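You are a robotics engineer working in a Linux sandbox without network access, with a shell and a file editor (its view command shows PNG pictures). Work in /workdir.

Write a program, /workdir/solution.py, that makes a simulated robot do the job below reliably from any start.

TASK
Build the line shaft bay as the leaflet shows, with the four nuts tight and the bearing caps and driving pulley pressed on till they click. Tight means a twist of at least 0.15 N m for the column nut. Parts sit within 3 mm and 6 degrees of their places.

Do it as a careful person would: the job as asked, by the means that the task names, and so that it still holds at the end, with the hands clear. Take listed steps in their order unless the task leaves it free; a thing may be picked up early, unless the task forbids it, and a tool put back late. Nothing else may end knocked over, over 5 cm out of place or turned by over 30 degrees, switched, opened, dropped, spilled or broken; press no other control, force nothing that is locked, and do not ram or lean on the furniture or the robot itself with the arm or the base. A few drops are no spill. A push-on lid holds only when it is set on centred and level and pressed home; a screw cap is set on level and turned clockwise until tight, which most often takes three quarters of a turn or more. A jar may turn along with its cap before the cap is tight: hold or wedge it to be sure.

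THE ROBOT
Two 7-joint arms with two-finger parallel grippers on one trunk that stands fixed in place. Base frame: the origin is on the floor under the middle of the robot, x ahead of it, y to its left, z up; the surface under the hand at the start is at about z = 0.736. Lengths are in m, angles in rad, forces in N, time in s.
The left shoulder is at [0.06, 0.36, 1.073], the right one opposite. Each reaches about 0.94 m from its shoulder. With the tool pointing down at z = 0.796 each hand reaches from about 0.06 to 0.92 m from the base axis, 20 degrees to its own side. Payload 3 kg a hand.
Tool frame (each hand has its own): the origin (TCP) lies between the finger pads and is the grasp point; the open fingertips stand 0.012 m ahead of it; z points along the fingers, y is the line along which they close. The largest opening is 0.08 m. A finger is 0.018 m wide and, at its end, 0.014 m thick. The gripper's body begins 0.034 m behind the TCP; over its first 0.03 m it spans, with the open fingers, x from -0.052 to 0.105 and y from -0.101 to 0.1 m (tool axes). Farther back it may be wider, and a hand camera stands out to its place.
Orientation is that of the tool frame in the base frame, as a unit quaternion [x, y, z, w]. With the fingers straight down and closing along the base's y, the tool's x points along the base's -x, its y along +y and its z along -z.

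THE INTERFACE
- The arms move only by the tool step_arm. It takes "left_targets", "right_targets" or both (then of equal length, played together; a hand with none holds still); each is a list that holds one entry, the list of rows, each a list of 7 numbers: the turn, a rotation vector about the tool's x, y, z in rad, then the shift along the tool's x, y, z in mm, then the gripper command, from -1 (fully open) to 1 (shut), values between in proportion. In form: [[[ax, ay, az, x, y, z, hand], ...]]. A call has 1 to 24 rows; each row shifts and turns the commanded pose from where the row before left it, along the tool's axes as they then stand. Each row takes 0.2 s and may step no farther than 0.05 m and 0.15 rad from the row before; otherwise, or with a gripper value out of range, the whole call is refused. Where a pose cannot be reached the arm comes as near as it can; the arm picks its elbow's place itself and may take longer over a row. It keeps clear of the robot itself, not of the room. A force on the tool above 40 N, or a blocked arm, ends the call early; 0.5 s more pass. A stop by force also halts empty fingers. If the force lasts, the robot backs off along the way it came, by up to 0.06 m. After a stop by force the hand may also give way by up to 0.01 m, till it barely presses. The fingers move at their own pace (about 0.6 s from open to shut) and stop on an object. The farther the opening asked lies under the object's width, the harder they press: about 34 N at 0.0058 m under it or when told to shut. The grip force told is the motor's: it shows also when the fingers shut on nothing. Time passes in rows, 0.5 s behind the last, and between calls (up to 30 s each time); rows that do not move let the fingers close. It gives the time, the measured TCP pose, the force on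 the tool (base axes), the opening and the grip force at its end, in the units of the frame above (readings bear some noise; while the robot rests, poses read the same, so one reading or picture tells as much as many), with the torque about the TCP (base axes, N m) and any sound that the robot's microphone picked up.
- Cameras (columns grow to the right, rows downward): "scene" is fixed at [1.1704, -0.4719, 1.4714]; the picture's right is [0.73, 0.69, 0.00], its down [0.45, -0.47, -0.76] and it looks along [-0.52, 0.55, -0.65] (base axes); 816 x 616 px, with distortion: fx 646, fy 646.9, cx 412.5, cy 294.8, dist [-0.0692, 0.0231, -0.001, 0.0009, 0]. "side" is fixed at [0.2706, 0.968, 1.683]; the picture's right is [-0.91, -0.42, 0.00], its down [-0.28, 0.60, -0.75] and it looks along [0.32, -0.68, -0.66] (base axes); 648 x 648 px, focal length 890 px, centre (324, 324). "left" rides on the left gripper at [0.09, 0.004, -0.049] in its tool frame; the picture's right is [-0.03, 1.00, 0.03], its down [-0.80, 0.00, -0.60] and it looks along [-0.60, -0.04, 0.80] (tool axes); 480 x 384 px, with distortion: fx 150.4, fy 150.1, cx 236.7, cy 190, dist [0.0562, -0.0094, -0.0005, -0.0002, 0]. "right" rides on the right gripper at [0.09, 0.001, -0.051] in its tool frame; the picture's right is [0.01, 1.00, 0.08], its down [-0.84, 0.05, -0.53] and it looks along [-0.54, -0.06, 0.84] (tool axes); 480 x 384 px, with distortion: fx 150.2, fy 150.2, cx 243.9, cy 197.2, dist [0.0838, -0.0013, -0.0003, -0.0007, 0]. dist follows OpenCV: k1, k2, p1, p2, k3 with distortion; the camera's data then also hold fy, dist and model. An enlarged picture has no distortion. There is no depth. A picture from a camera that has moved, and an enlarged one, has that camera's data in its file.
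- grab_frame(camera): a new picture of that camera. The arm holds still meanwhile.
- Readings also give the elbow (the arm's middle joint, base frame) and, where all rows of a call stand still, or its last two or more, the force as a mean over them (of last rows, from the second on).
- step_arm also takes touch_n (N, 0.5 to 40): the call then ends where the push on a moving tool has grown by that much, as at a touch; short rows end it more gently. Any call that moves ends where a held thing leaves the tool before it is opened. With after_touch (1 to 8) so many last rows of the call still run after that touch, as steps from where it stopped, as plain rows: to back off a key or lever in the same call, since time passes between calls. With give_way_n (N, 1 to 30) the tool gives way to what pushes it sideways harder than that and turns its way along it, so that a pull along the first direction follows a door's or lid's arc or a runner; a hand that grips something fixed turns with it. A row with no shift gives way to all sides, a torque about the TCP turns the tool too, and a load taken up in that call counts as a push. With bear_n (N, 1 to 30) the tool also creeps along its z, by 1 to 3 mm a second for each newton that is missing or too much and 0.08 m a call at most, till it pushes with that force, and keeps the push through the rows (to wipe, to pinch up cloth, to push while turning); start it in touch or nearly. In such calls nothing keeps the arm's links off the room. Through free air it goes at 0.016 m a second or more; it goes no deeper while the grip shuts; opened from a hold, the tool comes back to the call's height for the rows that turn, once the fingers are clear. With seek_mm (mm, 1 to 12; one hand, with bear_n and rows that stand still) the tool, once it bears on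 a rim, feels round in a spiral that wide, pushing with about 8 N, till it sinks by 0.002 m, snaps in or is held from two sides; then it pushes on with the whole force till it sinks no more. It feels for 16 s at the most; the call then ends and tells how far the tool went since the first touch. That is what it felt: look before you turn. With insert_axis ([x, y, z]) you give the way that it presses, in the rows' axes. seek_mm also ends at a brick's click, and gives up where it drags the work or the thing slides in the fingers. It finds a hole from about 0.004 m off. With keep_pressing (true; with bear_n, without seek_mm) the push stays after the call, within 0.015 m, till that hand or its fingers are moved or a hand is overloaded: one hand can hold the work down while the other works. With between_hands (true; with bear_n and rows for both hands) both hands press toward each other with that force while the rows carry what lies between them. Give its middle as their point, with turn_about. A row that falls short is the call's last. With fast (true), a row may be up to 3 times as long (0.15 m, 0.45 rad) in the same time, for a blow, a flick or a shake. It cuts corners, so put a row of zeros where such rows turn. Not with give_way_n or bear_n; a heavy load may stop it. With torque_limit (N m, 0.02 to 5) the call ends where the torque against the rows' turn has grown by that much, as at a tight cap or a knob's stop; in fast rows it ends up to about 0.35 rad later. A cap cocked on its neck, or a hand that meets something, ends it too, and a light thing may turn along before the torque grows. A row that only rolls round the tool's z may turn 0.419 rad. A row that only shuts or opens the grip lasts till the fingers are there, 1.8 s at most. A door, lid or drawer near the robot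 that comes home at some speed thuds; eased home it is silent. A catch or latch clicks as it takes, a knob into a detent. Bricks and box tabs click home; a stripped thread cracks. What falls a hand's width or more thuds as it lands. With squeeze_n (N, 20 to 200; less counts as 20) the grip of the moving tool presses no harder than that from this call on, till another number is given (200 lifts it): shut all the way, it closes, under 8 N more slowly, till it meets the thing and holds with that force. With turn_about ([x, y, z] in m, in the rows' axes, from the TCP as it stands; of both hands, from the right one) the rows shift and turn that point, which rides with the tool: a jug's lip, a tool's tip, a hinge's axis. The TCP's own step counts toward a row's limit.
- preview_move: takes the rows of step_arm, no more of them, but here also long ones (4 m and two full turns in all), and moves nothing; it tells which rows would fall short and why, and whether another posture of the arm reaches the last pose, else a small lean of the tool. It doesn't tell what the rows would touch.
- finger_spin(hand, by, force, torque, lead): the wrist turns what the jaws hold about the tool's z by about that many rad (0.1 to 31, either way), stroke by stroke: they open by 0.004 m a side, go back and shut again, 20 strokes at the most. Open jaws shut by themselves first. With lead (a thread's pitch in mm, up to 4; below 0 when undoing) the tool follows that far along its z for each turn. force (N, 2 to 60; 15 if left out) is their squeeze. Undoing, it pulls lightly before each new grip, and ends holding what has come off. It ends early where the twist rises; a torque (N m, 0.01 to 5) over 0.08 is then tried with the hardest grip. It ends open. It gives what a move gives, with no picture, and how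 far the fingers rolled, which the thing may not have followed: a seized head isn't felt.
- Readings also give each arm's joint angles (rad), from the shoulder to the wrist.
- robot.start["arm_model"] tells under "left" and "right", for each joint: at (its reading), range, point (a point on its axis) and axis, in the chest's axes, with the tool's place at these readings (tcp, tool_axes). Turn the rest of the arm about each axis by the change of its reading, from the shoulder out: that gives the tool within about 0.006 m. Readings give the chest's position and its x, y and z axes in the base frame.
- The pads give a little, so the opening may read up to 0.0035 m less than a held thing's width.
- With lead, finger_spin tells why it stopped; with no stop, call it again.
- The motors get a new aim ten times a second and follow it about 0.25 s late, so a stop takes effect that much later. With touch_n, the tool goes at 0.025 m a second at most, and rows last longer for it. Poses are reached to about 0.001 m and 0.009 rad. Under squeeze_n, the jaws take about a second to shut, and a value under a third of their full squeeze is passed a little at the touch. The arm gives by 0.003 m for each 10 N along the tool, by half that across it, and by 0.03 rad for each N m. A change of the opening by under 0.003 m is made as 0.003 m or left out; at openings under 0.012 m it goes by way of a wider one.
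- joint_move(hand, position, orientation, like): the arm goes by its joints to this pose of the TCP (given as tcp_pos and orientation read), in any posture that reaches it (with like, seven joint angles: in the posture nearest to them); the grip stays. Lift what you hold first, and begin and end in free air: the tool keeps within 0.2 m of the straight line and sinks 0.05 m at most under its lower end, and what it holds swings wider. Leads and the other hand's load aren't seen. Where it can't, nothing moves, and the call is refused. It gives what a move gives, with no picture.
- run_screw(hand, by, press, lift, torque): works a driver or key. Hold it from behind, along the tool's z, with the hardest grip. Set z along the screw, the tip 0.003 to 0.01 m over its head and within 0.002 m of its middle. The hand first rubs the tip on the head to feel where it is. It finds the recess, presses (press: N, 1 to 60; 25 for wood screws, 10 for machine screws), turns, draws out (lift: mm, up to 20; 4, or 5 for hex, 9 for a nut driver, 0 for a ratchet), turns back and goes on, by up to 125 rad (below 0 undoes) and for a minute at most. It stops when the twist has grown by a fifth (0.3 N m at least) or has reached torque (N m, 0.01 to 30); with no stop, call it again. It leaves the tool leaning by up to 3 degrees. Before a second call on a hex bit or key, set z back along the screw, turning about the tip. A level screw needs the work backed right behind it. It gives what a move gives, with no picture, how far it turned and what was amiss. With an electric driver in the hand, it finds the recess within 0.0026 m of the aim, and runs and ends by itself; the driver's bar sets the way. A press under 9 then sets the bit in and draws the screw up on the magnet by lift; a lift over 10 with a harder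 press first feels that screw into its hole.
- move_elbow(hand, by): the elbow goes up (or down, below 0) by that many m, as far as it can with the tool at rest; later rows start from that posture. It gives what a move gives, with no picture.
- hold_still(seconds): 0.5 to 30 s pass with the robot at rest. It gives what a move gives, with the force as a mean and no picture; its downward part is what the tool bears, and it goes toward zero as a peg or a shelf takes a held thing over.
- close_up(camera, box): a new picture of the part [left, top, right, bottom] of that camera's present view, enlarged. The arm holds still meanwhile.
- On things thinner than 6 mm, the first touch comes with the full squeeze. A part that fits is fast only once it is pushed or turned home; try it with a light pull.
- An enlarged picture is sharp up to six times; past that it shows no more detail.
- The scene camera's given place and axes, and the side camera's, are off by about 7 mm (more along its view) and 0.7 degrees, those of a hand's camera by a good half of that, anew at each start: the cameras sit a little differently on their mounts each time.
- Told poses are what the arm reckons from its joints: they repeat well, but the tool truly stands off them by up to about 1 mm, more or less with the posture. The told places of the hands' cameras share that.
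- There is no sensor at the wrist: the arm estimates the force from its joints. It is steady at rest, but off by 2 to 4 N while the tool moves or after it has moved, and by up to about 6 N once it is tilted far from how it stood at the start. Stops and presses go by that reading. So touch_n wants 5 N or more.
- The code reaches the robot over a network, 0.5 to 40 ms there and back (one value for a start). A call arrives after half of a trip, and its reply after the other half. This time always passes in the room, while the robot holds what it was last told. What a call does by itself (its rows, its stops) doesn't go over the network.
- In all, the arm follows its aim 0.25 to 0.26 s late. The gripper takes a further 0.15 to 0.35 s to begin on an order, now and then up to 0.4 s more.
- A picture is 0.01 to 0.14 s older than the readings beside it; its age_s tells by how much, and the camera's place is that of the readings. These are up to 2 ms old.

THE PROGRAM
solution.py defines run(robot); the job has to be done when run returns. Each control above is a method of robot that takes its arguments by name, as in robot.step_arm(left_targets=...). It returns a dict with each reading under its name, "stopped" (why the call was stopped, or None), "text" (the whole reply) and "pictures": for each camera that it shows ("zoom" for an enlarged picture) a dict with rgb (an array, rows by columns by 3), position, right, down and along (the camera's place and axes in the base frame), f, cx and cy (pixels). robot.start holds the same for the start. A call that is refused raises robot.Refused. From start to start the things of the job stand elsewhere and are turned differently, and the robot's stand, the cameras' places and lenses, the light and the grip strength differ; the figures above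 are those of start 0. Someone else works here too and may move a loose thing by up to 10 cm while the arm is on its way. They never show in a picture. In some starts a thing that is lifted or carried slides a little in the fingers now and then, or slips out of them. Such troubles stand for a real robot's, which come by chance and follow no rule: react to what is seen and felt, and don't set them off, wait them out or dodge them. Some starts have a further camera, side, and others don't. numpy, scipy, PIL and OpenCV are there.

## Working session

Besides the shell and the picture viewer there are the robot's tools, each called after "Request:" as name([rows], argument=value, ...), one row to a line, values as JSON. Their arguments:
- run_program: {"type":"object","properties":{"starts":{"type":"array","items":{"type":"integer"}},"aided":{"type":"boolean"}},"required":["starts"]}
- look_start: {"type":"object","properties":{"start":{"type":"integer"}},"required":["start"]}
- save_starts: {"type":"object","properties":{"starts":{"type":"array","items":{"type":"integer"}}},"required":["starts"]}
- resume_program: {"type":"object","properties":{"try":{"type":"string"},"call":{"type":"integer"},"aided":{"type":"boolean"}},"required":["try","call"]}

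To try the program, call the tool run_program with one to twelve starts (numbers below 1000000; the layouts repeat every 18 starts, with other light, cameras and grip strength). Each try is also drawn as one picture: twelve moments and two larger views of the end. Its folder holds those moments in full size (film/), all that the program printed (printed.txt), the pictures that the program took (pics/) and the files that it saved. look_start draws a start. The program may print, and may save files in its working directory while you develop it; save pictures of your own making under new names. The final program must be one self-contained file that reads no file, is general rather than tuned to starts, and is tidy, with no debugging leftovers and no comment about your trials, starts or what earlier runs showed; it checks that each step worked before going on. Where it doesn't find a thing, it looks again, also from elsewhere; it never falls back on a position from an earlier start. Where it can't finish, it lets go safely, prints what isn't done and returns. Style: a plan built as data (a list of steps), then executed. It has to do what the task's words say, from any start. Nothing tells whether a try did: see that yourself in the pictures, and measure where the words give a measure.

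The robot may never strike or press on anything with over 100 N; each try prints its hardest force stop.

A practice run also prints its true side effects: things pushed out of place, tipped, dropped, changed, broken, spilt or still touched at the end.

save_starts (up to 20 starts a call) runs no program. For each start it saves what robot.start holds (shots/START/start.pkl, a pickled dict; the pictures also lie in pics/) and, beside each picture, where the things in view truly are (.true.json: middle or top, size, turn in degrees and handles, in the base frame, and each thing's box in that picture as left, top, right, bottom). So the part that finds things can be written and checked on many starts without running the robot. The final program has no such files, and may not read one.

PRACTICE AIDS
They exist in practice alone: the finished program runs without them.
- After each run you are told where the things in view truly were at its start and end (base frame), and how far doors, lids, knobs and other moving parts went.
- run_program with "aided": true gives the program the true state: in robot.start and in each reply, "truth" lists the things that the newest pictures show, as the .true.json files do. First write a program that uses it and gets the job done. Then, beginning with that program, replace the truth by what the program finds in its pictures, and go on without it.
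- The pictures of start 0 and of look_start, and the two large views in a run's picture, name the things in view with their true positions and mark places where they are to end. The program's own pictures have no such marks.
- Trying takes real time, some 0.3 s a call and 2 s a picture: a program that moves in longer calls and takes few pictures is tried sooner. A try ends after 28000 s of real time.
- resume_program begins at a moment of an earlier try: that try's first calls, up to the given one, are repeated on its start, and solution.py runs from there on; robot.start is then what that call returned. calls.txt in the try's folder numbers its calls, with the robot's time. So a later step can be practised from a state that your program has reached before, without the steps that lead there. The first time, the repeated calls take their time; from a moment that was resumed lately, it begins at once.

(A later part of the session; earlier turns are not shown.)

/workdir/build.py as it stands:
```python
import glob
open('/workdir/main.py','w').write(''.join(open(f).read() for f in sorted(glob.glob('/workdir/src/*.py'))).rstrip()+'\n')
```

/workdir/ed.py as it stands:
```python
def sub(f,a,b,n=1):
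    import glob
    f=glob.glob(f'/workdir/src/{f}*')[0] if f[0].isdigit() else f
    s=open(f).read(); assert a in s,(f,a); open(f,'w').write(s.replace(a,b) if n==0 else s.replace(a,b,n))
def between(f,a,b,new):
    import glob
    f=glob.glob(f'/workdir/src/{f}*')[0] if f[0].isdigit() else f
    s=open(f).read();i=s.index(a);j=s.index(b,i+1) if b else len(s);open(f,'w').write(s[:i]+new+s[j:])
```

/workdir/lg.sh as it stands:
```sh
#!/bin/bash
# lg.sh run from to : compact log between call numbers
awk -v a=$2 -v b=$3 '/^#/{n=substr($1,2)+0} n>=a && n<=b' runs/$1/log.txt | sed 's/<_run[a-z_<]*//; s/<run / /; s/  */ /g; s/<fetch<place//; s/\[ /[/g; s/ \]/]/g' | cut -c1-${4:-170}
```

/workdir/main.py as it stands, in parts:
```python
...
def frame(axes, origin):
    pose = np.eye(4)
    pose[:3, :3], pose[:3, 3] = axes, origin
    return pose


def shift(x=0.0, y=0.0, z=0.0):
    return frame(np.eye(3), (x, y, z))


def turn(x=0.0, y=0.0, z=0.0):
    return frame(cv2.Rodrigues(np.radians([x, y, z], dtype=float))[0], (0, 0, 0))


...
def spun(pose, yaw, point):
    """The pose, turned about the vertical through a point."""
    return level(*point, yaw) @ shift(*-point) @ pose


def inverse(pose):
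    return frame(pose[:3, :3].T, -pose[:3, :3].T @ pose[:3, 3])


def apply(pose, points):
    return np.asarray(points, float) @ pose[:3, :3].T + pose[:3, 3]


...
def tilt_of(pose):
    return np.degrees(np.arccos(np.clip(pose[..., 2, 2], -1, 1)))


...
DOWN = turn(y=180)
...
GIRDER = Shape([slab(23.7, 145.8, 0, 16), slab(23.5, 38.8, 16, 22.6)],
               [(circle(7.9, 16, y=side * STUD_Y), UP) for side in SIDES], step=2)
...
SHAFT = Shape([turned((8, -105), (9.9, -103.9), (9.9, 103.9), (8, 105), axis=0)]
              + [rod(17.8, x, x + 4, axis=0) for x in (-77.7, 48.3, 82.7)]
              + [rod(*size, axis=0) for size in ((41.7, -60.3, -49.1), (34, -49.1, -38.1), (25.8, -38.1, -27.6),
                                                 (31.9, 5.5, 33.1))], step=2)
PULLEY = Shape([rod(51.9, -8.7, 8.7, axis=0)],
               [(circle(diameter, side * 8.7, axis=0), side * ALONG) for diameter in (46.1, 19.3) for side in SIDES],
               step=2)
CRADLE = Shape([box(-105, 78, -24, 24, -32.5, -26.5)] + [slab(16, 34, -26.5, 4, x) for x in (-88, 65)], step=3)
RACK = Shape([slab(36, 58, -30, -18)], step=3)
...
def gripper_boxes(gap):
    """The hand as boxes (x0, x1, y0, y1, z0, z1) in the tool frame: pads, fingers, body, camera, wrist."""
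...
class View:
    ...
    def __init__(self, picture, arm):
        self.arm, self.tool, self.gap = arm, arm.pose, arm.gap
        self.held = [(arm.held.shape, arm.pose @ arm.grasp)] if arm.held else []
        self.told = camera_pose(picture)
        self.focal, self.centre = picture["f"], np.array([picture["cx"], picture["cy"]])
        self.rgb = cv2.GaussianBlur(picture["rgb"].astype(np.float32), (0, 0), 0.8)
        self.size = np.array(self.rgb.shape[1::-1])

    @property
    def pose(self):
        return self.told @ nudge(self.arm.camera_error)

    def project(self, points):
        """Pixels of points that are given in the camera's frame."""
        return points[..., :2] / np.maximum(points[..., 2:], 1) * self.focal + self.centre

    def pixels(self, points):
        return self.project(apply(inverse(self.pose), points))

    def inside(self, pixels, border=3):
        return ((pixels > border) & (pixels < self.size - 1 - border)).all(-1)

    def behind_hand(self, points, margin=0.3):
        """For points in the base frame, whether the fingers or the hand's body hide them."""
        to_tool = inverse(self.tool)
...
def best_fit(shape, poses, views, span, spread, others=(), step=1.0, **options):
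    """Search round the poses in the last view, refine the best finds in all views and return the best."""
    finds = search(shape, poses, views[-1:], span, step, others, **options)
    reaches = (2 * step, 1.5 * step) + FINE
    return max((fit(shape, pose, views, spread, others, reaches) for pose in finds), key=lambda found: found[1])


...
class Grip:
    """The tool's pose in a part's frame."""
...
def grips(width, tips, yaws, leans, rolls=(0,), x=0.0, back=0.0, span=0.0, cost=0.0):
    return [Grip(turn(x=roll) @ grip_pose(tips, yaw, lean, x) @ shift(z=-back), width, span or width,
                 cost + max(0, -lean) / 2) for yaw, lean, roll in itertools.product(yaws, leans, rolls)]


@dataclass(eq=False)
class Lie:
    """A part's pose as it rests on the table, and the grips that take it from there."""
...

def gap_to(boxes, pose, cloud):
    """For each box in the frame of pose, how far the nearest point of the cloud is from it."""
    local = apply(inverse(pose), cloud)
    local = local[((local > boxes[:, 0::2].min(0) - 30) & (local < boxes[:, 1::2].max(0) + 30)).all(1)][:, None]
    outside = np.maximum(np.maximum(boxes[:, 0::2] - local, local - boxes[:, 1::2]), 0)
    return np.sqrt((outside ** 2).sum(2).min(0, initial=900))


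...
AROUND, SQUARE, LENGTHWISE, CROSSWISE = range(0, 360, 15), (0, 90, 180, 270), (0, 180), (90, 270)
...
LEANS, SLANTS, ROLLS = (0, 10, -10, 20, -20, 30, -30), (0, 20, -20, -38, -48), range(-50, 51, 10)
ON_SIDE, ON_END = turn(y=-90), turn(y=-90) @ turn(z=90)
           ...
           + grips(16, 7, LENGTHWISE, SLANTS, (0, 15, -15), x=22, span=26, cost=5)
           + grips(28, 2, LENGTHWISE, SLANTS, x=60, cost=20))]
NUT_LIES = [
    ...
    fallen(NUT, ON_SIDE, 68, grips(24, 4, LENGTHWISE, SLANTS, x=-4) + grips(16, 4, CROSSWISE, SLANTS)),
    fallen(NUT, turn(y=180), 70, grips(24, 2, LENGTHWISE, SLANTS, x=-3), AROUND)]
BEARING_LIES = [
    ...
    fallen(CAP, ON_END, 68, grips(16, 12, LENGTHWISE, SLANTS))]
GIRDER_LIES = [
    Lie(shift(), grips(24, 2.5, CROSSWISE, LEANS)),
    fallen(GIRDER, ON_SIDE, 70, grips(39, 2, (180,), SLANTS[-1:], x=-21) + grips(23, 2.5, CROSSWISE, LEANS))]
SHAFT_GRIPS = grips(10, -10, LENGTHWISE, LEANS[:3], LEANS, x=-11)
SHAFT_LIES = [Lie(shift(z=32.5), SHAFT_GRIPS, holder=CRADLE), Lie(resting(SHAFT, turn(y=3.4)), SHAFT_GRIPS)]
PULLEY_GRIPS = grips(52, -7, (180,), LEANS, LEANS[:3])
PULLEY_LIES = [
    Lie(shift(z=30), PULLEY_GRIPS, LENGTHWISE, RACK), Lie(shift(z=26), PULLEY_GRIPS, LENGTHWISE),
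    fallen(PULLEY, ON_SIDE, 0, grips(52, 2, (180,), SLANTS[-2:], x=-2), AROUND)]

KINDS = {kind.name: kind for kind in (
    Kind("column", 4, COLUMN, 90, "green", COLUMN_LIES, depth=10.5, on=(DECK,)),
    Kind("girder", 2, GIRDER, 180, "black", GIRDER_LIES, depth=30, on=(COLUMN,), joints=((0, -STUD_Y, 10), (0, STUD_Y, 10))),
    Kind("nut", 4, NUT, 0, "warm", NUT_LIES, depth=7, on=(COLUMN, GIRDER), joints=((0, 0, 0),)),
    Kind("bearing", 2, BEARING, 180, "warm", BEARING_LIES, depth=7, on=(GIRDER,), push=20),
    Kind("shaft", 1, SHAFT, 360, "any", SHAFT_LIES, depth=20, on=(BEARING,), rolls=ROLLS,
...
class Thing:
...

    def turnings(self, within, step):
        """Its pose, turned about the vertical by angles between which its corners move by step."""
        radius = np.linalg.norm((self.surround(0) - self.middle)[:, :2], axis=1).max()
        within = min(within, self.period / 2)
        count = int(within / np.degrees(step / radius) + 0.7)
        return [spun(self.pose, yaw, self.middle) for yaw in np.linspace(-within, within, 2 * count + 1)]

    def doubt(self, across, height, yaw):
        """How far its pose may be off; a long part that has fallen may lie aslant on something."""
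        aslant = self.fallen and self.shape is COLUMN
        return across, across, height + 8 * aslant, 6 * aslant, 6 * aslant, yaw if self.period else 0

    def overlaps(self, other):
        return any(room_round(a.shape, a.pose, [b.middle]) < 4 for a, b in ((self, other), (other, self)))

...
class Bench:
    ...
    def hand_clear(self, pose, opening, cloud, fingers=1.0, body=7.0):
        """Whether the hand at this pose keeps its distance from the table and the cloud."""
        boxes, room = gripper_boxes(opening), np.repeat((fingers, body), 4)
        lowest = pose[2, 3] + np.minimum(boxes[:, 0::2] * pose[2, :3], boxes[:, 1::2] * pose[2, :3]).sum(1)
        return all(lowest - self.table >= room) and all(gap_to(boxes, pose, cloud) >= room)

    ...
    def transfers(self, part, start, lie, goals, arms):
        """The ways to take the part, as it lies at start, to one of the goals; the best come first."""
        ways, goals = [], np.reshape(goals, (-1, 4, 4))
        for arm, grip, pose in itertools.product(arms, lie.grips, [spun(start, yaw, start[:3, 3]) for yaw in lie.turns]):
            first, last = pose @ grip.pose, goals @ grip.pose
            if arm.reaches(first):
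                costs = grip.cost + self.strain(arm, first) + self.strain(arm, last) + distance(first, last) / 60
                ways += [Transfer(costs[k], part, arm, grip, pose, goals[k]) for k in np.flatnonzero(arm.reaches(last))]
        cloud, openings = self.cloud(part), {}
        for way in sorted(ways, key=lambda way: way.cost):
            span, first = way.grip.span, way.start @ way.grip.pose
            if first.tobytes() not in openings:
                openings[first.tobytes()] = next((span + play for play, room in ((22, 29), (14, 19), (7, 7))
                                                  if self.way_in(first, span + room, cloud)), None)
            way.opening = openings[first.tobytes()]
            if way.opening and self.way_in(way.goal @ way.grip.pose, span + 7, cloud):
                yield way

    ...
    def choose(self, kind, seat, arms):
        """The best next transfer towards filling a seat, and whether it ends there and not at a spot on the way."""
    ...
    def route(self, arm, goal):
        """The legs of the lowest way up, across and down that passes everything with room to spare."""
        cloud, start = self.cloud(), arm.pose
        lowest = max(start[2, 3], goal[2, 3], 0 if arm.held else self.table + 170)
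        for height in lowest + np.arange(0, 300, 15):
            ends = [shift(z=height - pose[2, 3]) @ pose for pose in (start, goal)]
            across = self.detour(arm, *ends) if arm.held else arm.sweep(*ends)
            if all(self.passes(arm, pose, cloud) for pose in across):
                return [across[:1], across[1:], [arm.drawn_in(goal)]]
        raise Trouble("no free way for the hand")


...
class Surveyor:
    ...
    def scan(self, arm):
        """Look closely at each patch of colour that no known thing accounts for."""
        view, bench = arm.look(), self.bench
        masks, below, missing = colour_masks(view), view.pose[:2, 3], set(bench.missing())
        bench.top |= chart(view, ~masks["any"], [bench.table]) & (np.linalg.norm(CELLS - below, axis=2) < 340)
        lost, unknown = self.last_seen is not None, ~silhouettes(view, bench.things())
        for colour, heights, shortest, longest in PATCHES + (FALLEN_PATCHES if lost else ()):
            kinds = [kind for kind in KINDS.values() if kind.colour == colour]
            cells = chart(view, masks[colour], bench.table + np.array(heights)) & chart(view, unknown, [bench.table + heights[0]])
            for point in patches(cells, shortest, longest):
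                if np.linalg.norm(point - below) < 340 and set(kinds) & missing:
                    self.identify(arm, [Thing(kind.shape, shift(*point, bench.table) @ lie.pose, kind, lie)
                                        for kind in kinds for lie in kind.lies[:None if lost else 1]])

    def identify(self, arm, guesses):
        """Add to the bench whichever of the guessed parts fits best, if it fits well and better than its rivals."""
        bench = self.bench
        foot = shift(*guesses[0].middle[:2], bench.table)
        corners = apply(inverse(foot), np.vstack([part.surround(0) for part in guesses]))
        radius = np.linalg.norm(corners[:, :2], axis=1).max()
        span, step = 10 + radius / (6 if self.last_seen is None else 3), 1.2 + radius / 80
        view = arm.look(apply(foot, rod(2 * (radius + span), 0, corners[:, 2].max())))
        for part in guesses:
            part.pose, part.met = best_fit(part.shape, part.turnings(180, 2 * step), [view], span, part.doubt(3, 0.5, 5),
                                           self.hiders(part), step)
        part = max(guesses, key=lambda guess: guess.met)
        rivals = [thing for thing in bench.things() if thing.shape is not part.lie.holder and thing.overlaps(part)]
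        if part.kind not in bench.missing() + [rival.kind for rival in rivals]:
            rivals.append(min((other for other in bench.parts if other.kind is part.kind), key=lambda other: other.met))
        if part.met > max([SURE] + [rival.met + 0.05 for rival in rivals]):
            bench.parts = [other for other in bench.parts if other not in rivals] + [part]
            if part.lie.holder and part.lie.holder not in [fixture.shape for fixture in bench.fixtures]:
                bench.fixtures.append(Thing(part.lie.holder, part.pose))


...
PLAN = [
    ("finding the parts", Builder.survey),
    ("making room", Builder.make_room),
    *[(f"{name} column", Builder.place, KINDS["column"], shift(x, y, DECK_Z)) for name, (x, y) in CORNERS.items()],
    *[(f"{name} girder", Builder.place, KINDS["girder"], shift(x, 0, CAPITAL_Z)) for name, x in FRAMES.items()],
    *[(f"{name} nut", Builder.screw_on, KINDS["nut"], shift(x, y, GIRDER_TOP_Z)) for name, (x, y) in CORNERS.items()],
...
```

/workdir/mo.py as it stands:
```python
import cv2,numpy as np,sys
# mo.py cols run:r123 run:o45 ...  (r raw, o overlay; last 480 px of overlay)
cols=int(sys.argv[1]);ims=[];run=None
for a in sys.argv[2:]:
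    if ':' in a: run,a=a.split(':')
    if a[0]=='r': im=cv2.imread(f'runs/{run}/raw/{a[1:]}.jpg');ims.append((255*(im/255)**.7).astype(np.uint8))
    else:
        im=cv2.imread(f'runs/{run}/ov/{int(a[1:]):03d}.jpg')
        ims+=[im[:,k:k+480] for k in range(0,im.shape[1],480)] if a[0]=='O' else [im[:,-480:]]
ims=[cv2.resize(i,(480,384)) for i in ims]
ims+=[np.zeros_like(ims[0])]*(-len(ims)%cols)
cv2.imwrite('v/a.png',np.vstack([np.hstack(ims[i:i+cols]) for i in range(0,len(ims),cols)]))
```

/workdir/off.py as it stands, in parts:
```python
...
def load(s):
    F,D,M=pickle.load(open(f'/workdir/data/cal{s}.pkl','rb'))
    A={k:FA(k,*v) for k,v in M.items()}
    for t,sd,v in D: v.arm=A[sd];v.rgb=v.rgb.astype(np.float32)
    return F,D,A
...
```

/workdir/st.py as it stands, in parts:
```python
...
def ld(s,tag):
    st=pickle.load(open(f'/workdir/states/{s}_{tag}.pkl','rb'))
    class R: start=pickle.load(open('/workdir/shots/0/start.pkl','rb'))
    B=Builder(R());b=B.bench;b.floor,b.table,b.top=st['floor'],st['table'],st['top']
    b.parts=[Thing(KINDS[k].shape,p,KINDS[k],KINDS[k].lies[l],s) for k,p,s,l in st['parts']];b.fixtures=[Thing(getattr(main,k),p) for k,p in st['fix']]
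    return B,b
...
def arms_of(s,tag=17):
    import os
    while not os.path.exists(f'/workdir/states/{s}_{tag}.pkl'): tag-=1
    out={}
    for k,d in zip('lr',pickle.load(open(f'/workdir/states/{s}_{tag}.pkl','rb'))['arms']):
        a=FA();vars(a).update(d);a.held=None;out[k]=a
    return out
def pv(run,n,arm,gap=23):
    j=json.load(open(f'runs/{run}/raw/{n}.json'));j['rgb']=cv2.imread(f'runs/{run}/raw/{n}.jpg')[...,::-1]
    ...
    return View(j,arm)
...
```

```bash
cd /workdir && cat > e_.py <<'EOF'
from ed import *
between('50','@dataclass(eq=False)\nclass Lie:','def gap_to','''def lowest(shape, pose):
    return apply(pose, np.vstack(shape.solids))[:, 2].min()


def resting(shape, axes):
    """The pose of a shape that is turned so and touches the table, with its middle over the origin."""
    pose = frame(axes[:3, :3], 0) @ shift(*-shape.middle)
    return shift(z=-lowest(shape, pose)) @ pose


@dataclass(eq=False)
class Lie:
    """A part's pose as it rests on the table, and the grips that take it from there."""
    pose: np.ndarray
    grips: list
    turns: tuple = (0,)             # the turns about the vertical at which these grips fit
    tilts: tuple = ()               # the turns about x and y that it may have when it is propped on something
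    holder: Shape = None            # what it lies in
    tipped: np.ndarray = None       # if it has fallen over: the pose from which it settles on a better face

    def postures(self, shape):
        propped = [shift(z=lowest(shape, self.pose)) @ resting(shape, turn(*tilt) @ self.pose) for tilt in self.tilts]
        return [self.pose] + propped


def fallen(shape, axes, tip, holds, **more):
    """The lie of a part that has to be tipped about y by an angle, if any; the holds are grips in the table's frame."""
    pose = resting(shape, axes)
    holds = [Grip(inverse(pose) @ grip.pose, grip.width, grip.span, grip.cost) for grip in holds]
    return Lie(pose, [grip for grip in holds if gap_to(gripper_boxes(0)[4:], grip.pose, shape.cloud).min() > 5],
               tipped=resting(shape, turn(y=tip) @ axes) if tip else None, **more)


''')
sub('50','''           + grips(28, 2, LENGTHWISE, SLANTS, x=60, cost=20))]''','''           + grips(28, 2, LENGTHWISE, SLANTS, x=60, cost=20), tilts=[(0, tilt) for tilt in (-15, -5, 5, 15)])]''')
sub('50','x=-3), AROUND)]','x=-3), turns=AROUND)]')
between('50','GIRDER_LIES = [','KINDS = {','''GIRDER_LIES = [
    Lie(shift(), grips(24, 2.5, CROSSWISE, LEANS), tilts=[(9, 0)]),
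    fallen(GIRDER, ON_SIDE, 70, grips(39, 2, (180,), SLANTS[-1:], x=-21) + grips(23, 2.5, CROSSWISE, LEANS),
           tilts=[(-9, 0), (9, 0)])]
SHAFT_GRIPS = grips(10, -10, LENGTHWISE, LEANS[:3], LEANS, x=-11)
SHAFT_LIES = [
    Lie(shift(z=32.5), SHAFT_GRIPS, tilts=[(0, -3), (0, 3)], holder=CRADLE),
    Lie(resting(SHAFT, turn(y=3.4)), SHAFT_GRIPS, tilts=[(0, -8), (0, 5)])]
PULLEY_GRIPS = grips(52, -7, (180,), LEANS, LEANS[:3])
PULLEY_LIES = [
    Lie(shift(z=30), PULLEY_GRIPS, LENGTHWISE, holder=RACK), Lie(shift(z=26), PULLEY_GRIPS, LENGTHWISE),
    fallen(PULLEY, ON_SIDE, 0, grips(52, 2, (180,), (-38, -48, -60, -75), x=-2), turns=AROUND,
           tilts=[(0, tilt) for tilt in (15, 30, 45, 60)])]

''')
between('50','''    @property
    def period(self):
        return 360 if''','''    def turnings''','''    @property
    def propped(self):
        return tilt_of(self.pose @ inverse(self.lie.pose)) > 0.5

    @property
    def period(self):
        return 360 if self.fallen or self.propped else self.kind.period

''')
between('50','''        """How far its pose may be off; a long''','''    def overlaps''','''        """How far its pose may be off."""
        return across, across, height + 8 * self.propped, 6 * self.propped, 6 * self.propped, yaw if self.period else 0

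''')
sub('50','''        for arm, grip, pose in itertools.product(arms, lie.grips, [spun(start, yaw, start[:3, 3]) for yaw in lie.turns]):''',
'''        starts = [start @ inverse(lie.pose) @ turn(z=yaw) @ lie.pose for yaw in lie.turns]
        for arm, grip, pose in itertools.product(arms, lie.grips, starts):''')
sub('50','''        lowest = pose[2, 3] + np.minimum(boxes[:, 0::2] * pose[2, :3], boxes[:, 1::2] * pose[2, :3]).sum(1)
        return all(lowest - self''','''        bottoms = pose[2, 3] + np.minimum(boxes[:, 0::2] * pose[2, :3], boxes[:, 1::2] * pose[2, :3]).sum(1)
        return all(bottoms - self''')
sub('50','''        lowest = max(start[2, 3], goal[2, 3], 0 if arm.held else self.table + 170)
        for height in lowest + np''','''        least = max(start[2, 3], goal[2, 3], 0 if arm.held else self.table + 170)
        for height in least + np''')
sub('60','''            kinds = [kind for kind in KINDS.values() if kind.colour == colour]
''','''            kinds = [kind for kind in KINDS.values() if kind.colour == colour]
            postures = [(kind, lie, pose) for kind in kinds for lie in kind.lies for pose in lie.postures(kind.shape)
                        if lost or pose is kind.lies[0].pose]
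''')
sub('60','''@ lie.pose, kind, lie)
                                        for kind in kinds for lie in kind.lies[:None if lost else 1]])''','''@ pose, kind, lie)
                                        for kind, lie, pose in postures])''')
sub('60','key=lambda guess: guess.met)','key=lambda guess: guess.met - 0.05 * guess.propped)')
EOF
python3 e_.py && python3 build.py && cat > t24.py <<'EOF'
from st import *
B,b=ld(37,17);A=arms_of(37);run='034_start37'
K=KINDS['pulley']
for n,pt in ((1030,(584,-307)),(1057,(583,-307)),(1085,(555,-328)),(1040,(589,-328)),(1046,(554,-332))):
    t0=time.time()
    j=json.load(open(f'runs/{run}/raw/{n}.json'))
    view=pv(run,n,A['r'],80)
    gs=[Thing(K.shape,shift(*pt,b.table)@pose,K,lie) for lie in K.lies for pose in lie.postures(K.shape)]
    for part in gs:
        part.pose,part.met=best_fit(part.shape,part.turnings(180,3.3),[view],24,part.doubt(3,.5,5),[],1.65)
    print(n,[f'{g.met:.2f}/{tilt_of(g.pose@inverse(g.lie.pose)):.0f}' for g in gs],round(time.time()-t0))
    p=max(gs,key=lambda g:g.met);print(p.pose[:3,3],p.pose[:3,0],lowest(p.shape,p.pose)-b.table)
    v=pv(run,1063,A['r'],74)
    pose,met=best_fit(p.shape,p.turnings(12,1.5),[v],9,p.doubt(2,1,3));print('   sight',met,pose[:3,3],pose[:3,0],lowest(p.shape,pose)-b.table)
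p.pose=pose
b.parts=[q for q in b.parts if q.kind is not K]+[p]
t0=time.time()
w,d=b.choose(K,shift(25)@PLAN[17][3],b.arms[1:]);print(w.cost,d,tilt_of(w.start@w.grip.pose@DOWN),tilt_of(w.goal@w.grip.pose@DOWN),time.time()-t0)
EOF
python3 t24.py
```

```text
1030 ['0.73/0', '0.73/0', '0.44/0', '0.84/20', '0.51/25', '0.45/38', '0.36/59'] 3
[ 570.3 -323.6  754.8] [ 0.2 -0.3  0.9] -0.7070725395112731
   sight 0.8115633273255107 [ 570.9 -324.1  754. ] [ 0.2 -0.3  0.9] -1.685857150016318
1057 ['0.75/0', '0.75/0', '0.33/0', '0.81/20', '0.83/20', '0.54/41', '0.36/60'] 3
[ 570.1 -323.8  754.9] [ 0.2 -0.3  0.9] -0.6047660439566016
   sight 0.8115815815769375 [ 570.9 -324.1  754. ] [ 0.2 -0.3  0.9] -1.6814521016100343
1085 ['0.42/0', '0.42/0', '0.51/0', '0.90/18', '0.93/21', '0.52/43', '0.43/52'] 3
[ 571.6 -323.8  755.6] [-0.  -0.4  0.9] -0.18705147684750045
   sight 0.8221799917431192 [ 570.9 -324.1  753.9] [ 0.2 -0.3  0.9] -1.7330781882060364
1040 ['0.34/0', '0.32/0', '0.41/0', '0.79/21', '0.78/22', '0.55/43', '0.40/62'] 3
[ 570.3 -323.9  754.1] [ 0.1 -0.3  0.9] -1.592194938754119
   sight 0.8166651323322038 [ 570.9 -324.1  753.9] [ 0.2 -0.3  0.9] -1.7284998625733579
1046 ['0.43/0', '0.43/0', '0.51/0', '0.88/18', '0.87/21', '0.54/37', '0.44/53'] 3
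[ 571.1 -324.4  755.1] [ 0.1 -0.3  1. ] 0.4881506590351137
   sight 0.813694588447695 [ 570.9 -324.1  753.9] [ 0.2 -0.3  0.9] -1.7469387492835722
63.39164973759561 True 17.595464697265278 52.000000000000014 0.1592540740966797
```

```bash
cd /workdir && python3 -c "
from ed import *
sub('60','0.05 * guess.propped','0.03 * guess.propped')
sub('80','ATTEMPTS = 5','ATTEMPTS = 7')" && python3 build.py; for s in 40 49 53; do grep -n "line_up\|place " runs/034_start$s/log.txt | grep -B8 -A12 "seek_mm" | grep -v "hold\|go<" | cut -c1-200 | head -24; echo; done
```

```text
(no output)
```

```bash
cd /workdir && for s in 40 49 53; do awk '/===== 12/,/===== 14/' runs/034_start$s/log.txt | grep -v " hold \| go<\|sight<\|reach" | sed 's/  */ /g' | cut -c1-210 | grep "place {\|arrive<line\|TAKE"; echo; done; cat ps.py
```

```text
 TAKE bearing 0 left w32 cost7 [774. 217. 769.] yaw-93 tilt0 roll-82 bend[46. 0.] slack72 -> [766. 84. 910.] yaw-76 tilt0 roll-54 bend[63. 0.] slack48
#783 t1286 step l arrive<line_up<place p[767.3 83.7 920.4] F[ 0.5 0.4 -0.3] M-0.02 g31.6/36 
#796 t1299 step l arrive<line_up<place p[767.2 84.2 920.5] F[-0.6 1.5 -0.3] M0.00 g31.6/36 
 TAKE bearing 0 left w32 cost9 [780. 270. 769.] yaw-86 tilt0 roll-79 bend[46. 0.] slack74 -> [576. -4. 769.] yaw-30 tilt0 roll5 bend[32. 0.] slack167
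 TAKE bearing 0 right w16 cost31 [576. -4. 770.] yaw60 tilt10 roll-27 bend[18. 4.] slack200 -> [803. -61. 911.] yaw14 tilt10 roll8 bend[53. 1.] slack40
#850 t1364 step r arrive<line_up<place p[803.7 -60.2 919.5] F[-0.3 -0.5 -2.6] M-0.07 g15.8/36 

 TAKE bearing 0 right w32 cost14 [691. 91. 761.] yaw101 tilt0 roll-65 bend[56. 0.] slack24 -> [736. -59. 902.] yaw101 tilt0 roll-77 bend[59. 0.] slack66
#693 t1006 step r arrive<line_up<place p[736.9 -59.4 912. ] F[1.3 1.8 0.5] M0.14 g31.7/37 
#706 t1019 step r arrive<line_up<place p[736.7 -60.8 911.4] F[0.8 1.1 0.5] M0.06 g31.7/37 
 TAKE bearing 0 left w16 cost43 [858. 200. 763.] yaw17 tilt20 roll30 bend[32. 10.] slack36 -> [556. 44. 763.] yaw-60 tilt20 roll-30 bend[-1. 10.] slack255
 TAKE bearing 0 right w32 cost10 [556. 44. 761.] yaw30 tilt0 roll9 bend[33. 0.] slack158 -> [ 764. -206. 902.] yaw101 tilt0 roll-88 bend[56. 0.] slack86
#760 t1092 step r arrive<line_up<place p[ 765.2 -207.7 912.8] F[0.4 1.6 0.1] M0.05 g31.7/37 
#761 t1093 step r arrive<line_up<place p[ 764.5 -207.6 912.1] F[0.8 1.7 0.5] M0.08 g31.7/37 

 TAKE bearing 0 right w32 cost8 [566. 69. 759.] yaw109 tilt0 roll-68 bend[36. 0.] slack134 -> [717. -93. 900.] yaw90 tilt0 roll-68 bend[54. 0.] slack97
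#705 t1016 step r arrive<line_up<place p[718.7 -93.7 908.5] F[-0.5 -0.9 -0.1] M0.09 g31.7/29 
 TAKE bearing 0 right w32 cost36 [748. 106. 762.] yaw54 tilt20 roll-21 bend[34. 7.] slack23 -> [ 716. -243. 903.] yaw90 tilt20 roll-86 bend[42. 20.] slack149
#735 t1051 step r arrive<line_up<place p[ 717.3 -244.9 911.8] F[-0.4 -1.1 2.3] M0.06 g31.7/29 
#748 t1064 step r arrive<line_up<place p[ 716.8 -245.6 911. ] F[1.6 0.6 1.2] M0.00 g31.7/29 

import re,sys,glob,numpy as np
# placement stats: tries per placement, sink after the first touch, side force
for run in sorted(glob.glob(f'runs/{sys.argv[1]}_*')):
    out=[]
    for blk in open(run+'/log.txt').read().split('  TAKE ')[1:]:
        k=blk[:3]
        t=re.findall(r"step . place\S* \{'touch_n': \d\} p\[([^\]]*)\]",blk);r=re.search(r"release<place\S* +p\[([^\]]*)\]",blk)
        f=re.findall(r"step . place\S* \{'bear_n[^p]*p\[[^\]]*\] F\[([^\]]*)\]",blk)
        if not t: continue
        P=lambda s:np.array(s.split(),float)
        out.append(f"{k[0] if k!='cap' else 'C'}{'x%d'%len(t) if len(t)>1 else ''}:"+(f"{P(t[0])[2]-P(r.group(1))[2]:.0f}/{np.hypot(*P(f[-1])[:2]):.0f}" if r else 'FAIL'))
    print(run[9:],' '.join(out))
```

```bash
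cd /workdir && ./lg.sh 034_start40 775 803 220 | grep -v " hold "; ./lg.sh 034_start49 686 712 220| grep -v " hold "; python3 mo.py 3 034_start49:$(grep -o "fit[0-9]* @69[0-2]" runs/034_start49/log.txt | sed 's/fit/o/; s/ @.*//' | tr '\n' ' ') 034_start40:$(grep -o "fit[0-9]* @78[0-2]" runs/034_start40/log.txt | sed 's/fit/o/; s/ @.*//' | tr '\n' ' ')  034_start53:$(grep -o "fit[0-9]* @73[2-4]" runs/034_start53/log.txt | sed 's/fit/o/; s/ @.*//' | tr '\n' ' ')
```

```text
#775 t1280 step l go<travel<line_up p[772.5 103.8 967.9] F[1.1 0.3 -0.2] M-0.09 g31.6/36 J[0.6 0.8 -0.4 1.2 0.3 1.2 -0.1]
 fit214 @777 sight_floor<line_up<place DECK met 0.71 len 751 x [0.92 -0.56 0. 0. 0. 0.23]
 fit215 @778 sight_seat<line_up<place GIRDER met 0.49 len 247 x [0.74 0.9 0.09 0. 0. 0.]
#779 t1284 step l line_up<place p[767.2 83.7 927.8] F[0.3 1.3 -2.6] M-0.14 g31.6/36 
 fit216 @781 sight_held<line_up<place BEARING met 0.86 len 274 x [-0.18 -0.07 -0.14 -0. 0.22 -0.05]
 fit217 @782 sight_seat<line_up<place GIRDER met 0.53 len 426 x [0.51 0.7 0.55 0. 0. 0.]
#783 t1286 step l arrive<line_up<place p[767.3 83.7 920.4] F[0.5 0.4 -0.3] M-0.02 g31.6/36 
#784 t1287 step l place {'touch_n': 7} p[767.4 84. 916.2] F[0. 1.6 1.3] M-0.05 g31.6/36 stopped in row 4 (left hand): the force on the tool changed by as much as was asked; the commanded pose now lies on the row's line, 
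#785 t1288 step l place {'bear_n': 20} p[767.7 83.4 916.1] F[-4. 2.4 18.] M0.04 g31.6/36 
#786 t1289 step l place p[767.5 84.4 916.3] F[3.1 0. 6.4] M-0.01 g31.6/36 
#787 t1290 step l go<travel<line_up p[767.3 84.1 963.8] F[-0.3 0.9 -2.4] M-0.06 g31.6/36 J[0.5 0.8 -0.2 1.1 0.2 1.2 -1.]
#788 t1293 step l go<travel<line_up p[771.8 103.3 966.7] F[1.6 0.2 -1.] M-0.01 g31.6/36 J[0.6 0.8 -0.3 1.2 0.3 1.2 -0.1]
 fit218 @790 sight_floor<line_up<place DECK met 0.69 len 753 x [0.96 -0.45 0. 0. 0. 0.22]
 fit219 @791 sight_seat<line_up<place GIRDER met 0.49 len 247 x [0.59 1.08 -0.02 0. 0. 0.]
#792 t1297 step l line_up<place p[766.9 84.1 928.6] F[1.6 1.1 -1.6] M-0.03 g31.6/36 
 fit220 @794 sight_held<line_up<place BEARING met 0.83 len 270 x [-0.26 -0.19 -0.05 -0.01 0.36 0.02]
 fit221 @795 sight_seat<line_up<place GIRDER met 0.56 len 424 x [0.15 0.64 1.01 0. 0. 0.]
#796 t1299 step l arrive<line_up<place p[767.2 84.2 920.5] F[-0.6 1.5 -0.3] M0.00 g31.6/36 
#797 t1300 step l place {'touch_n': 7} p[767.5 84.1 916.2] F[-1.6 1.6 0.7] M0.00 g31.6/36 stopped in row 4 (left hand): the force on the tool changed by as much as was asked; the commanded pose now lies on the row's line
#798 t1302 step l place {'bear_n': 20} p[767.5 84.2 911.8] F[-4.1 1.7 13.2] M-0.03 g31.6/36 
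#799 t1304 step l release<place p[767.4 84.3 911.8] F[-0.3 0.2 0.4] M-0.05 g38.7/0 
#800 t1305 step l release<place p[767.5 85. 949.5] F[0.8 0.4 -0.1] M0.01 g38.7/0 
 fit222 @802 inspect<place BEARING met 0.75 len 292 x [0.25 -0.09 0.12 -1.11 0. -0.23]
== saved 13 call 802 real 1408
===== 13 right bearing
 TAKE bearing 0 left w32 cost9 [780. 270. 769.] yaw-86 tilt0 roll-79 bend[46. 0.] slack74 -> [576. -4. 769.] yaw-30 tilt0 roll5 bend[32. 0.] slack167
#803 t1308 step l go<travel<reach p[781. 270.4 949.4] F[0.3 -0.5 -1.9] M0.00 g38.7/0 J[0.4 0.7 -0.3 1.4 0.2 1.1 -0.5]
 fit216 @687 sight_floor<line_up<place DECK met 0.68 len 637 x [0.28 -0.31 0. 0. 0. -0.01]
 fit217 @688 sight_seat<line_up<place GIRDER met 0.61 len 243 x [0.58 1.43 -0.28 0. 0. 0.]
#689 t1004 step r line_up<place p[738.3 -59. 918.7] F[0.9 1.1 0.6] M0.19 g31.7/37 
 fit218 @691 sight_held<line_up<place BEARING met 0.83 len 270 x [-0.37 0.09 0.18 -0.04 0.44 0.08]
 fit219 @692 sight_seat<line_up<place GIRDER met 0.57 len 426 x [0.72 0.64 1. 0. 0. 0.]
#693 t1006 step r arrive<line_up<place p[736.9 -59.4 912.] F[1.3 1.8 0.5] M0.14 g31.7/37 
#694 t1007 step r place {'touch_n': 7} p[737.6 -59.4 906.6] F[0.3 2.7 5.5] M0.23 g31.7/37 
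#695 t1008 step r place {'bear_n': 20} p[737.6 -58.9 906.4] F[-6.8 -0.2 19.] M0.16 g31.7/36 
#696 t1009 step r place p[737.4 -60.5 904.9] F[1.9 3.1 3.] M0.28 g31.7/37 
#697 t1010 step r go<travel<line_up p[737.6 -60.3 958.4] F[1.2 1.6 0.7] M0.13 g31.7/37 J[0.1 0.8 0.5 1.3 -0.4 1.2 -1.2]
#698 t1013 step r go<travel<line_up p[722.8 -44.9 958.7] F[1. 0.1 0.1] M0.18 g31.7/37 J[0.2 0.7 0.3 1.3 -0.2 1.1 -0.2]
 fit220 @700 sight_floor<line_up<place DECK met 0.70 len 640 x [0.14 -0.35 0. 0. 0. -0.03]
 fit221 @701 sight_seat<line_up<place GIRDER met 0.37 len 242 x [0.51 0.85 0.11 0. 0. 0.]
#702 t1017 step r line_up<place p[738.1 -58.8 919.] F[0.8 0.9 0.5] M0.10 g31.7/37 
 fit222 @704 sight_held<line_up<place BEARING met 0.83 len 273 x [-0.28 -0.08 0.12 0.04 0.47 0.01]
 fit223 @705 sight_seat<line_up<place GIRDER met 0.43 len 424 x [0.9 0.16 -0.59 0. 0. 0.]
#706 t1019 step r arrive<line_up<place p[736.7 -60.8 911.4] F[0.8 1.1 0.5] M0.06 g31.7/37 
#707 t1020 step r place {'touch_n': 7} p[737.2 -59.5 904.6] F[0.5 2.8 5.2] M0.13 g31.7/37 
#708 t1022 step r place {'bear_n': 20} p[737.7 -59.4 902.4] F[-3.8 0.9 17.5] M0.17 g31.7/38 
#709 t1023 step r release<place p[737.7 -59.3 902.4] F[1. 2.3 1.] M0.17 g38.5/0 
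#710 t1024 step r release<place p[737.5 -60.1 937.1] F[1.3 1.2 0.8] M0.03 g38.5/0 
 fit224 @712 inspect<place BEARING met 0.82 len 289 x [0.64 0.78 0.8 -0.47 0.25 0.23]
== saved 13 call 712 real 1039
===== 13 right bearing
 TAKE bearing 0 left w16 cost43 [858. 200. 763.] yaw17 tilt20 roll30 bend[32. 10.] slack36 -> [556. 44. 763.] yaw-60 tilt20 roll-30 bend[-1. 10.] slack255
```

View /workdir/v/a.png

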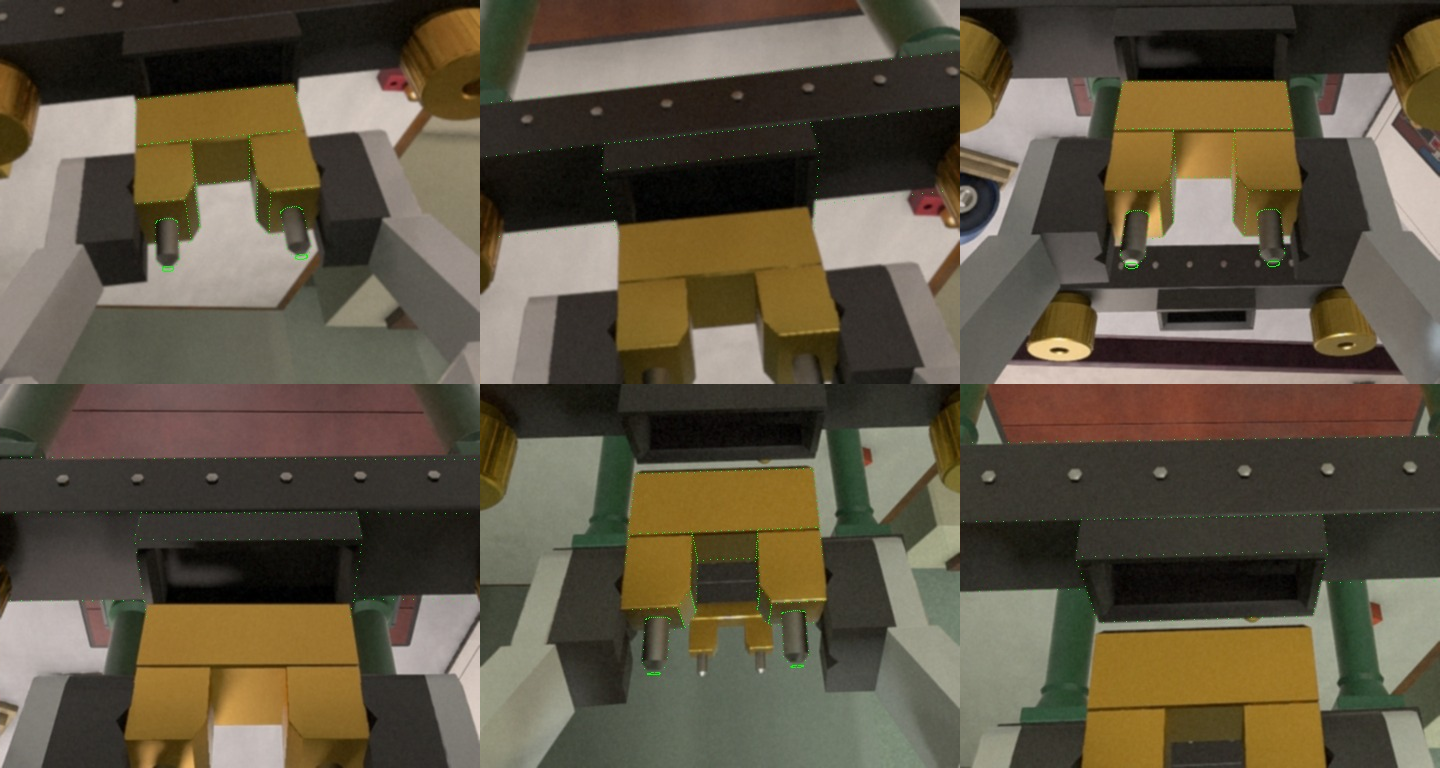

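```bash
cd /workdir && cat > ms.py <<'EOF'
import re,sys,glob,numpy as np,collections
D=collections.defaultdict(list)
for pat in sys.argv[1:]:
  for run in sorted(glob.glob(f'runs/{pat}_*')):
    best={}
    for m in re.finditer(r'fit(\d+) @(\d+) (\S+) (\w+) met ([\d.]+) len (\d+)',open(run+'/log.txt').read()):
        k=(m.group(3).split('<')[0],m.group(4),m.group(2));best[k]=max(best.get(k,(0,0)),(float(m.group(5))*min(1,int(m.group(6))/25),m.group(1)))
    for (w,s,n),(v,f) in best.items(): D[w,s].append((v,f'{run[5:]}:o{f}'))
for k in sorted(D):
    if k[0]=='identify': continue
    v=sorted(D[k]);print(f'{k[0]:16s}{k[1]:8s} n{len(v):4d} med {v[len(v)//2][0]:.2f} ',' '.join(f'{a:.2f} {b}' for a,b in v[:3]))
EOF
python3 ms.py 034
```

```text
calibrate       DECK     n  20 med 0.83  0.71 034_start49:o11 0.74 034_start40:o11 0.74 034_start51:o10
calibrate       PAD      n  20 med 0.99  0.95 034_start43:o6 0.98 034_start43:o2 0.98 034_start48:o4
find_floor      DECK     n  10 med 0.82  0.59 034_start43:o9 0.70 034_start37:o9 0.74 034_start51:o8
find_leaflet    LEAFLET  n  10 med 0.70  0.51 034_start49:o12 0.58 034_start48:o13 0.63 034_start36:o14
inspect         BEARING  n  20 med 0.83  0.74 034_start36:o212 0.75 034_start38:o247 0.75 034_start40:o222
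inspect         CAP      n  20 med 0.90  0.79 034_start50:o271 0.84 034_start37:o315 0.84 034_start51:o257
inspect         COLUMN   n  40 med 0.64  0.48 034_start48:o109 0.49 034_start38:o90 0.54 034_start37:o84
inspect         GIRDER   n  20 med 0.74  0.68 034_start49:o122 0.68 034_start50:o121 0.70 034_start50:o105
inspect         NUT      n  40 med 0.86  0.79 034_start36:o146 0.80 034_start38:o193 0.80 034_start40:o174
inspect         SHAFT    n  10 med 0.74  0.44 034_start48:o264 0.61 034_start38:o260 0.63 034_start49:o256
locate          CAP      n  20 med 0.87  0.79 034_start50:o277 0.82 034_start51:o279 0.83 034_start50:o255
locate          NUT      n  80 med 0.87  0.74 034_start53:o166 0.76 034_start48:o156 0.79 034_start36:o196
locate          PULLEY   n  16 med 0.84  0.77 034_start40:o336 0.79 034_start51:o303 0.82 034_start43:o338
locate          SHAFT    n  32 med 0.75  0.50 034_start43:o331 0.56 034_start43:o301 0.67 034_start43:o295
sight           BEARING  n  48 med 0.78  0.67 034_start51:o227 0.68 034_start49:o213 0.69 034_start38:o231
sight           CAP      n  44 med 0.84  0.70 034_start49:o260 0.73 034_start51:o250 0.75 034_start37:o303
sight           COLUMN   n  86 med 0.75  0.58 034_start38:o56 0.58 034_start51:o50 0.59 034_start53:o61
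sight           GIRDER   n  62 med 0.70  0.29 034_start53:o111 0.49 034_start40:o106 0.56 034_start53:o116
sight           NUT      n  90 med 0.87  0.66 034_start53:o175 0.67 034_start37:o141 0.74 034_start37:o218
sight           PULLEY   n  38 med 0.70  0.21 034_start37:o346 0.22 034_start37:o408 0.23 034_start37:o364
sight           SHAFT    n  20 med 0.77  0.69 034_start50:o233 0.70 034_start38:o251 0.70 034_start49:o244
sight_floor     DECK     n 153 med 0.71  0.46 034_start38:o282 0.48 034_start38:o256 0.56 034_start37:o143
sight_held      BEARING  n  51 med 0.83  0.74 034_start50:o214 0.75 034_start50:o227 0.75 034_start51:o224
sight_held      CAP      n  44 med 0.87  0.76 034_start51:o255 0.79 034_start50:o269 0.79 034_start51:o252
sight_held      COLUMN   n  86 med 0.72  0.60 034_start49:o73 0.63 034_start38:o65 0.63 034_start40:o69
sight_held      GIRDER   n  58 med 0.73  0.64 034_start43:o108 0.66 034_start43:o105 0.66 034_start43:o120
sight_held      NUT      n  88 med 0.91  0.74 034_start38:o160 0.77 034_start38:o164 0.77 034_start40:o145
sight_held      PULLEY   n  47 med 0.85  0.77 034_start51:o310 0.78 034_start40:o317 0.80 034_start53:o314
sight_held      SHAFT    n  20 med 0.69  0.60 034_start40:o252 0.61 034_start49:o253 0.64 034_start36:o227
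sight_seat      BEARING  n  60 med 0.82  0.41 034_start48:o263 0.51 034_start48:o261 0.68 034_start53:o250
sight_seat      COLUMN   n  82 med 0.59  0.49 034_start43:o146 0.50 034_start38:o134 0.50 034_start40:o169
sight_seat      DECK     n  80 med 0.75  0.54 034_start50:o94 0.57 034_start48:o108 0.62 034_start40:o93
sight_seat      GIRDER   n  84 med 0.59  0.37 034_start49:o221 0.43 034_start49:o223 0.44 034_start37:o144
sight_seat      STUD     n  80 med 0.83  0.60 034_start40:o192 0.71 034_start37:o148 0.72 034_start38:o189
```

```bash
cd /workdir && awk '/===== 14/,/===== 15/' runs/034_start48/log.txt | grep -v " hold \| go<" | sed 's/  */ /g' | cut -c1-200; python3 mo.py 4 034_start48:O263 O264 o109 034_start43:o331
```

```text
===== 14 line shaft
 TAKE shaft 0 right w10 cost40 [ 809. -163. 786.] yaw96 tilt10 roll-84 bend[53. 10.] slack32 -> [799. 139. 911.] yaw86 tilt51 roll-50 bend[ 8. 21.] slack30
#879 t1364 step r reach<take<take p[ 819.4 -166.3 866.9] F[-0.7 -0.1 -1.7] M-0.04 g31.9/0 
 fit255 @881 sight<reach<take SHAFT met 0.79 len 472 x [ 1.01 -0.13 -1.23 0. 0. 0.17]
 fit256 @881 sight<reach<take SHAFT met 0.78 len 472 x [ 1.01 -0.13 -1.23 0. 0. -0.63]
 fit257 @881 sight<reach<take SHAFT met 0.79 len 472 x [ 0.02 -0.12 -1.23 0. 0. 0.96]
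#882 t1368 step r reach<take<take p[ 810.1 -163.7 820.5] F[-0.6 0.6 -0.9] M-0.32 g31.9/0 
 fit258 @884 sight<reach<take SHAFT met 0.76 len 825 x [-0.06 0.07 0.01 0. 0. -0.04]
#885 t1370 step r arrive<reach<take p[ 809.8 -164.2 785.2] F[-0.9 1.6 -0.5] M-0.11 g31.9/0 
#886 t1371 step r grasp<take<fetch p[ 809.9 -164.2 785.5] F[-1.1 1.3 -0.8] M-0.16 g9.5/35 
#887 t1372 step r grasp<take<fetch p[ 809.4 -163.9 809.1] F[ 0.2 0. -4.7] M-0.22 g9.5/34 
 fit259 @891 sight_held<grasp<take SHAFT met 0.73 len 525 x [ 0.05 -0.25 -0.54 0.01 -0.02 -0.11]
 fit260 @895 sight_floor<line_up<place DECK met 0.78 len 528 x [0.95 0.19 0. 0. 0. 0.02]
 fit261 @897 sight_seat<line_up<place BEARING met 0.51 len 313 x [ 0.35 -0.6 -0.71 0. 0. 0.15]
#898 t1381 step r line_up<place<_run_module_as_main p[798.8 137.9 939.6] F[-0.6 0.7 -3.2] M-0.37 g9.5/36 
 fit262 @902 sight_held<line_up<place SHAFT met 0.72 len 531 x [ 0.13 -0.14 -0.01 0.03 0.07 0.11]
 fit263 @904 sight_seat<line_up<place BEARING met 0.41 len 609 x [ 0.96 -0.46 0.83 0. 0. 0.08]
#905 t1383 step r arrive<line_up<place p[798.8 137.7 932.8] F[-1.8 0.4 -3.6] M-0.42 g9.5/35 
#906 t1386 step r place<_run_module_as_main {'touch_n': 7} p[799.4 137.2 915.8] F[ 0.6 -0.1 -4.7] M-0.29 g9.5/35 stopped in row 8 (right hand): the force on the tool changed by as much as was asked; t
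#907 t1387 step r place<_run_module_as_main {'bear_n': 12.0} p[800.3 136.5 909.4] F[2.4 0. 6.3] M-0.53 g9.5/35 
#908 t1389 step r release<place<_run_module_as_main p[800.3 136.6 909.4] F[-1.9 1.7 0.4] M-0.50 g17.4/0 
#909 t1390 step r release<place<_run_module_as_main p[763.9 139.4 932.6] F[-1.1 0.5 -1.6] M-0.27 g17.4/0 
 fit264 @912 inspect<place<_run_module_as_main SHAFT met 0.44 len 382 x [ 0.5 -0.4 0.07 0.88 -0.06 1.29]
== saved 15 call 912 real 1476
===== 15 left cap
```

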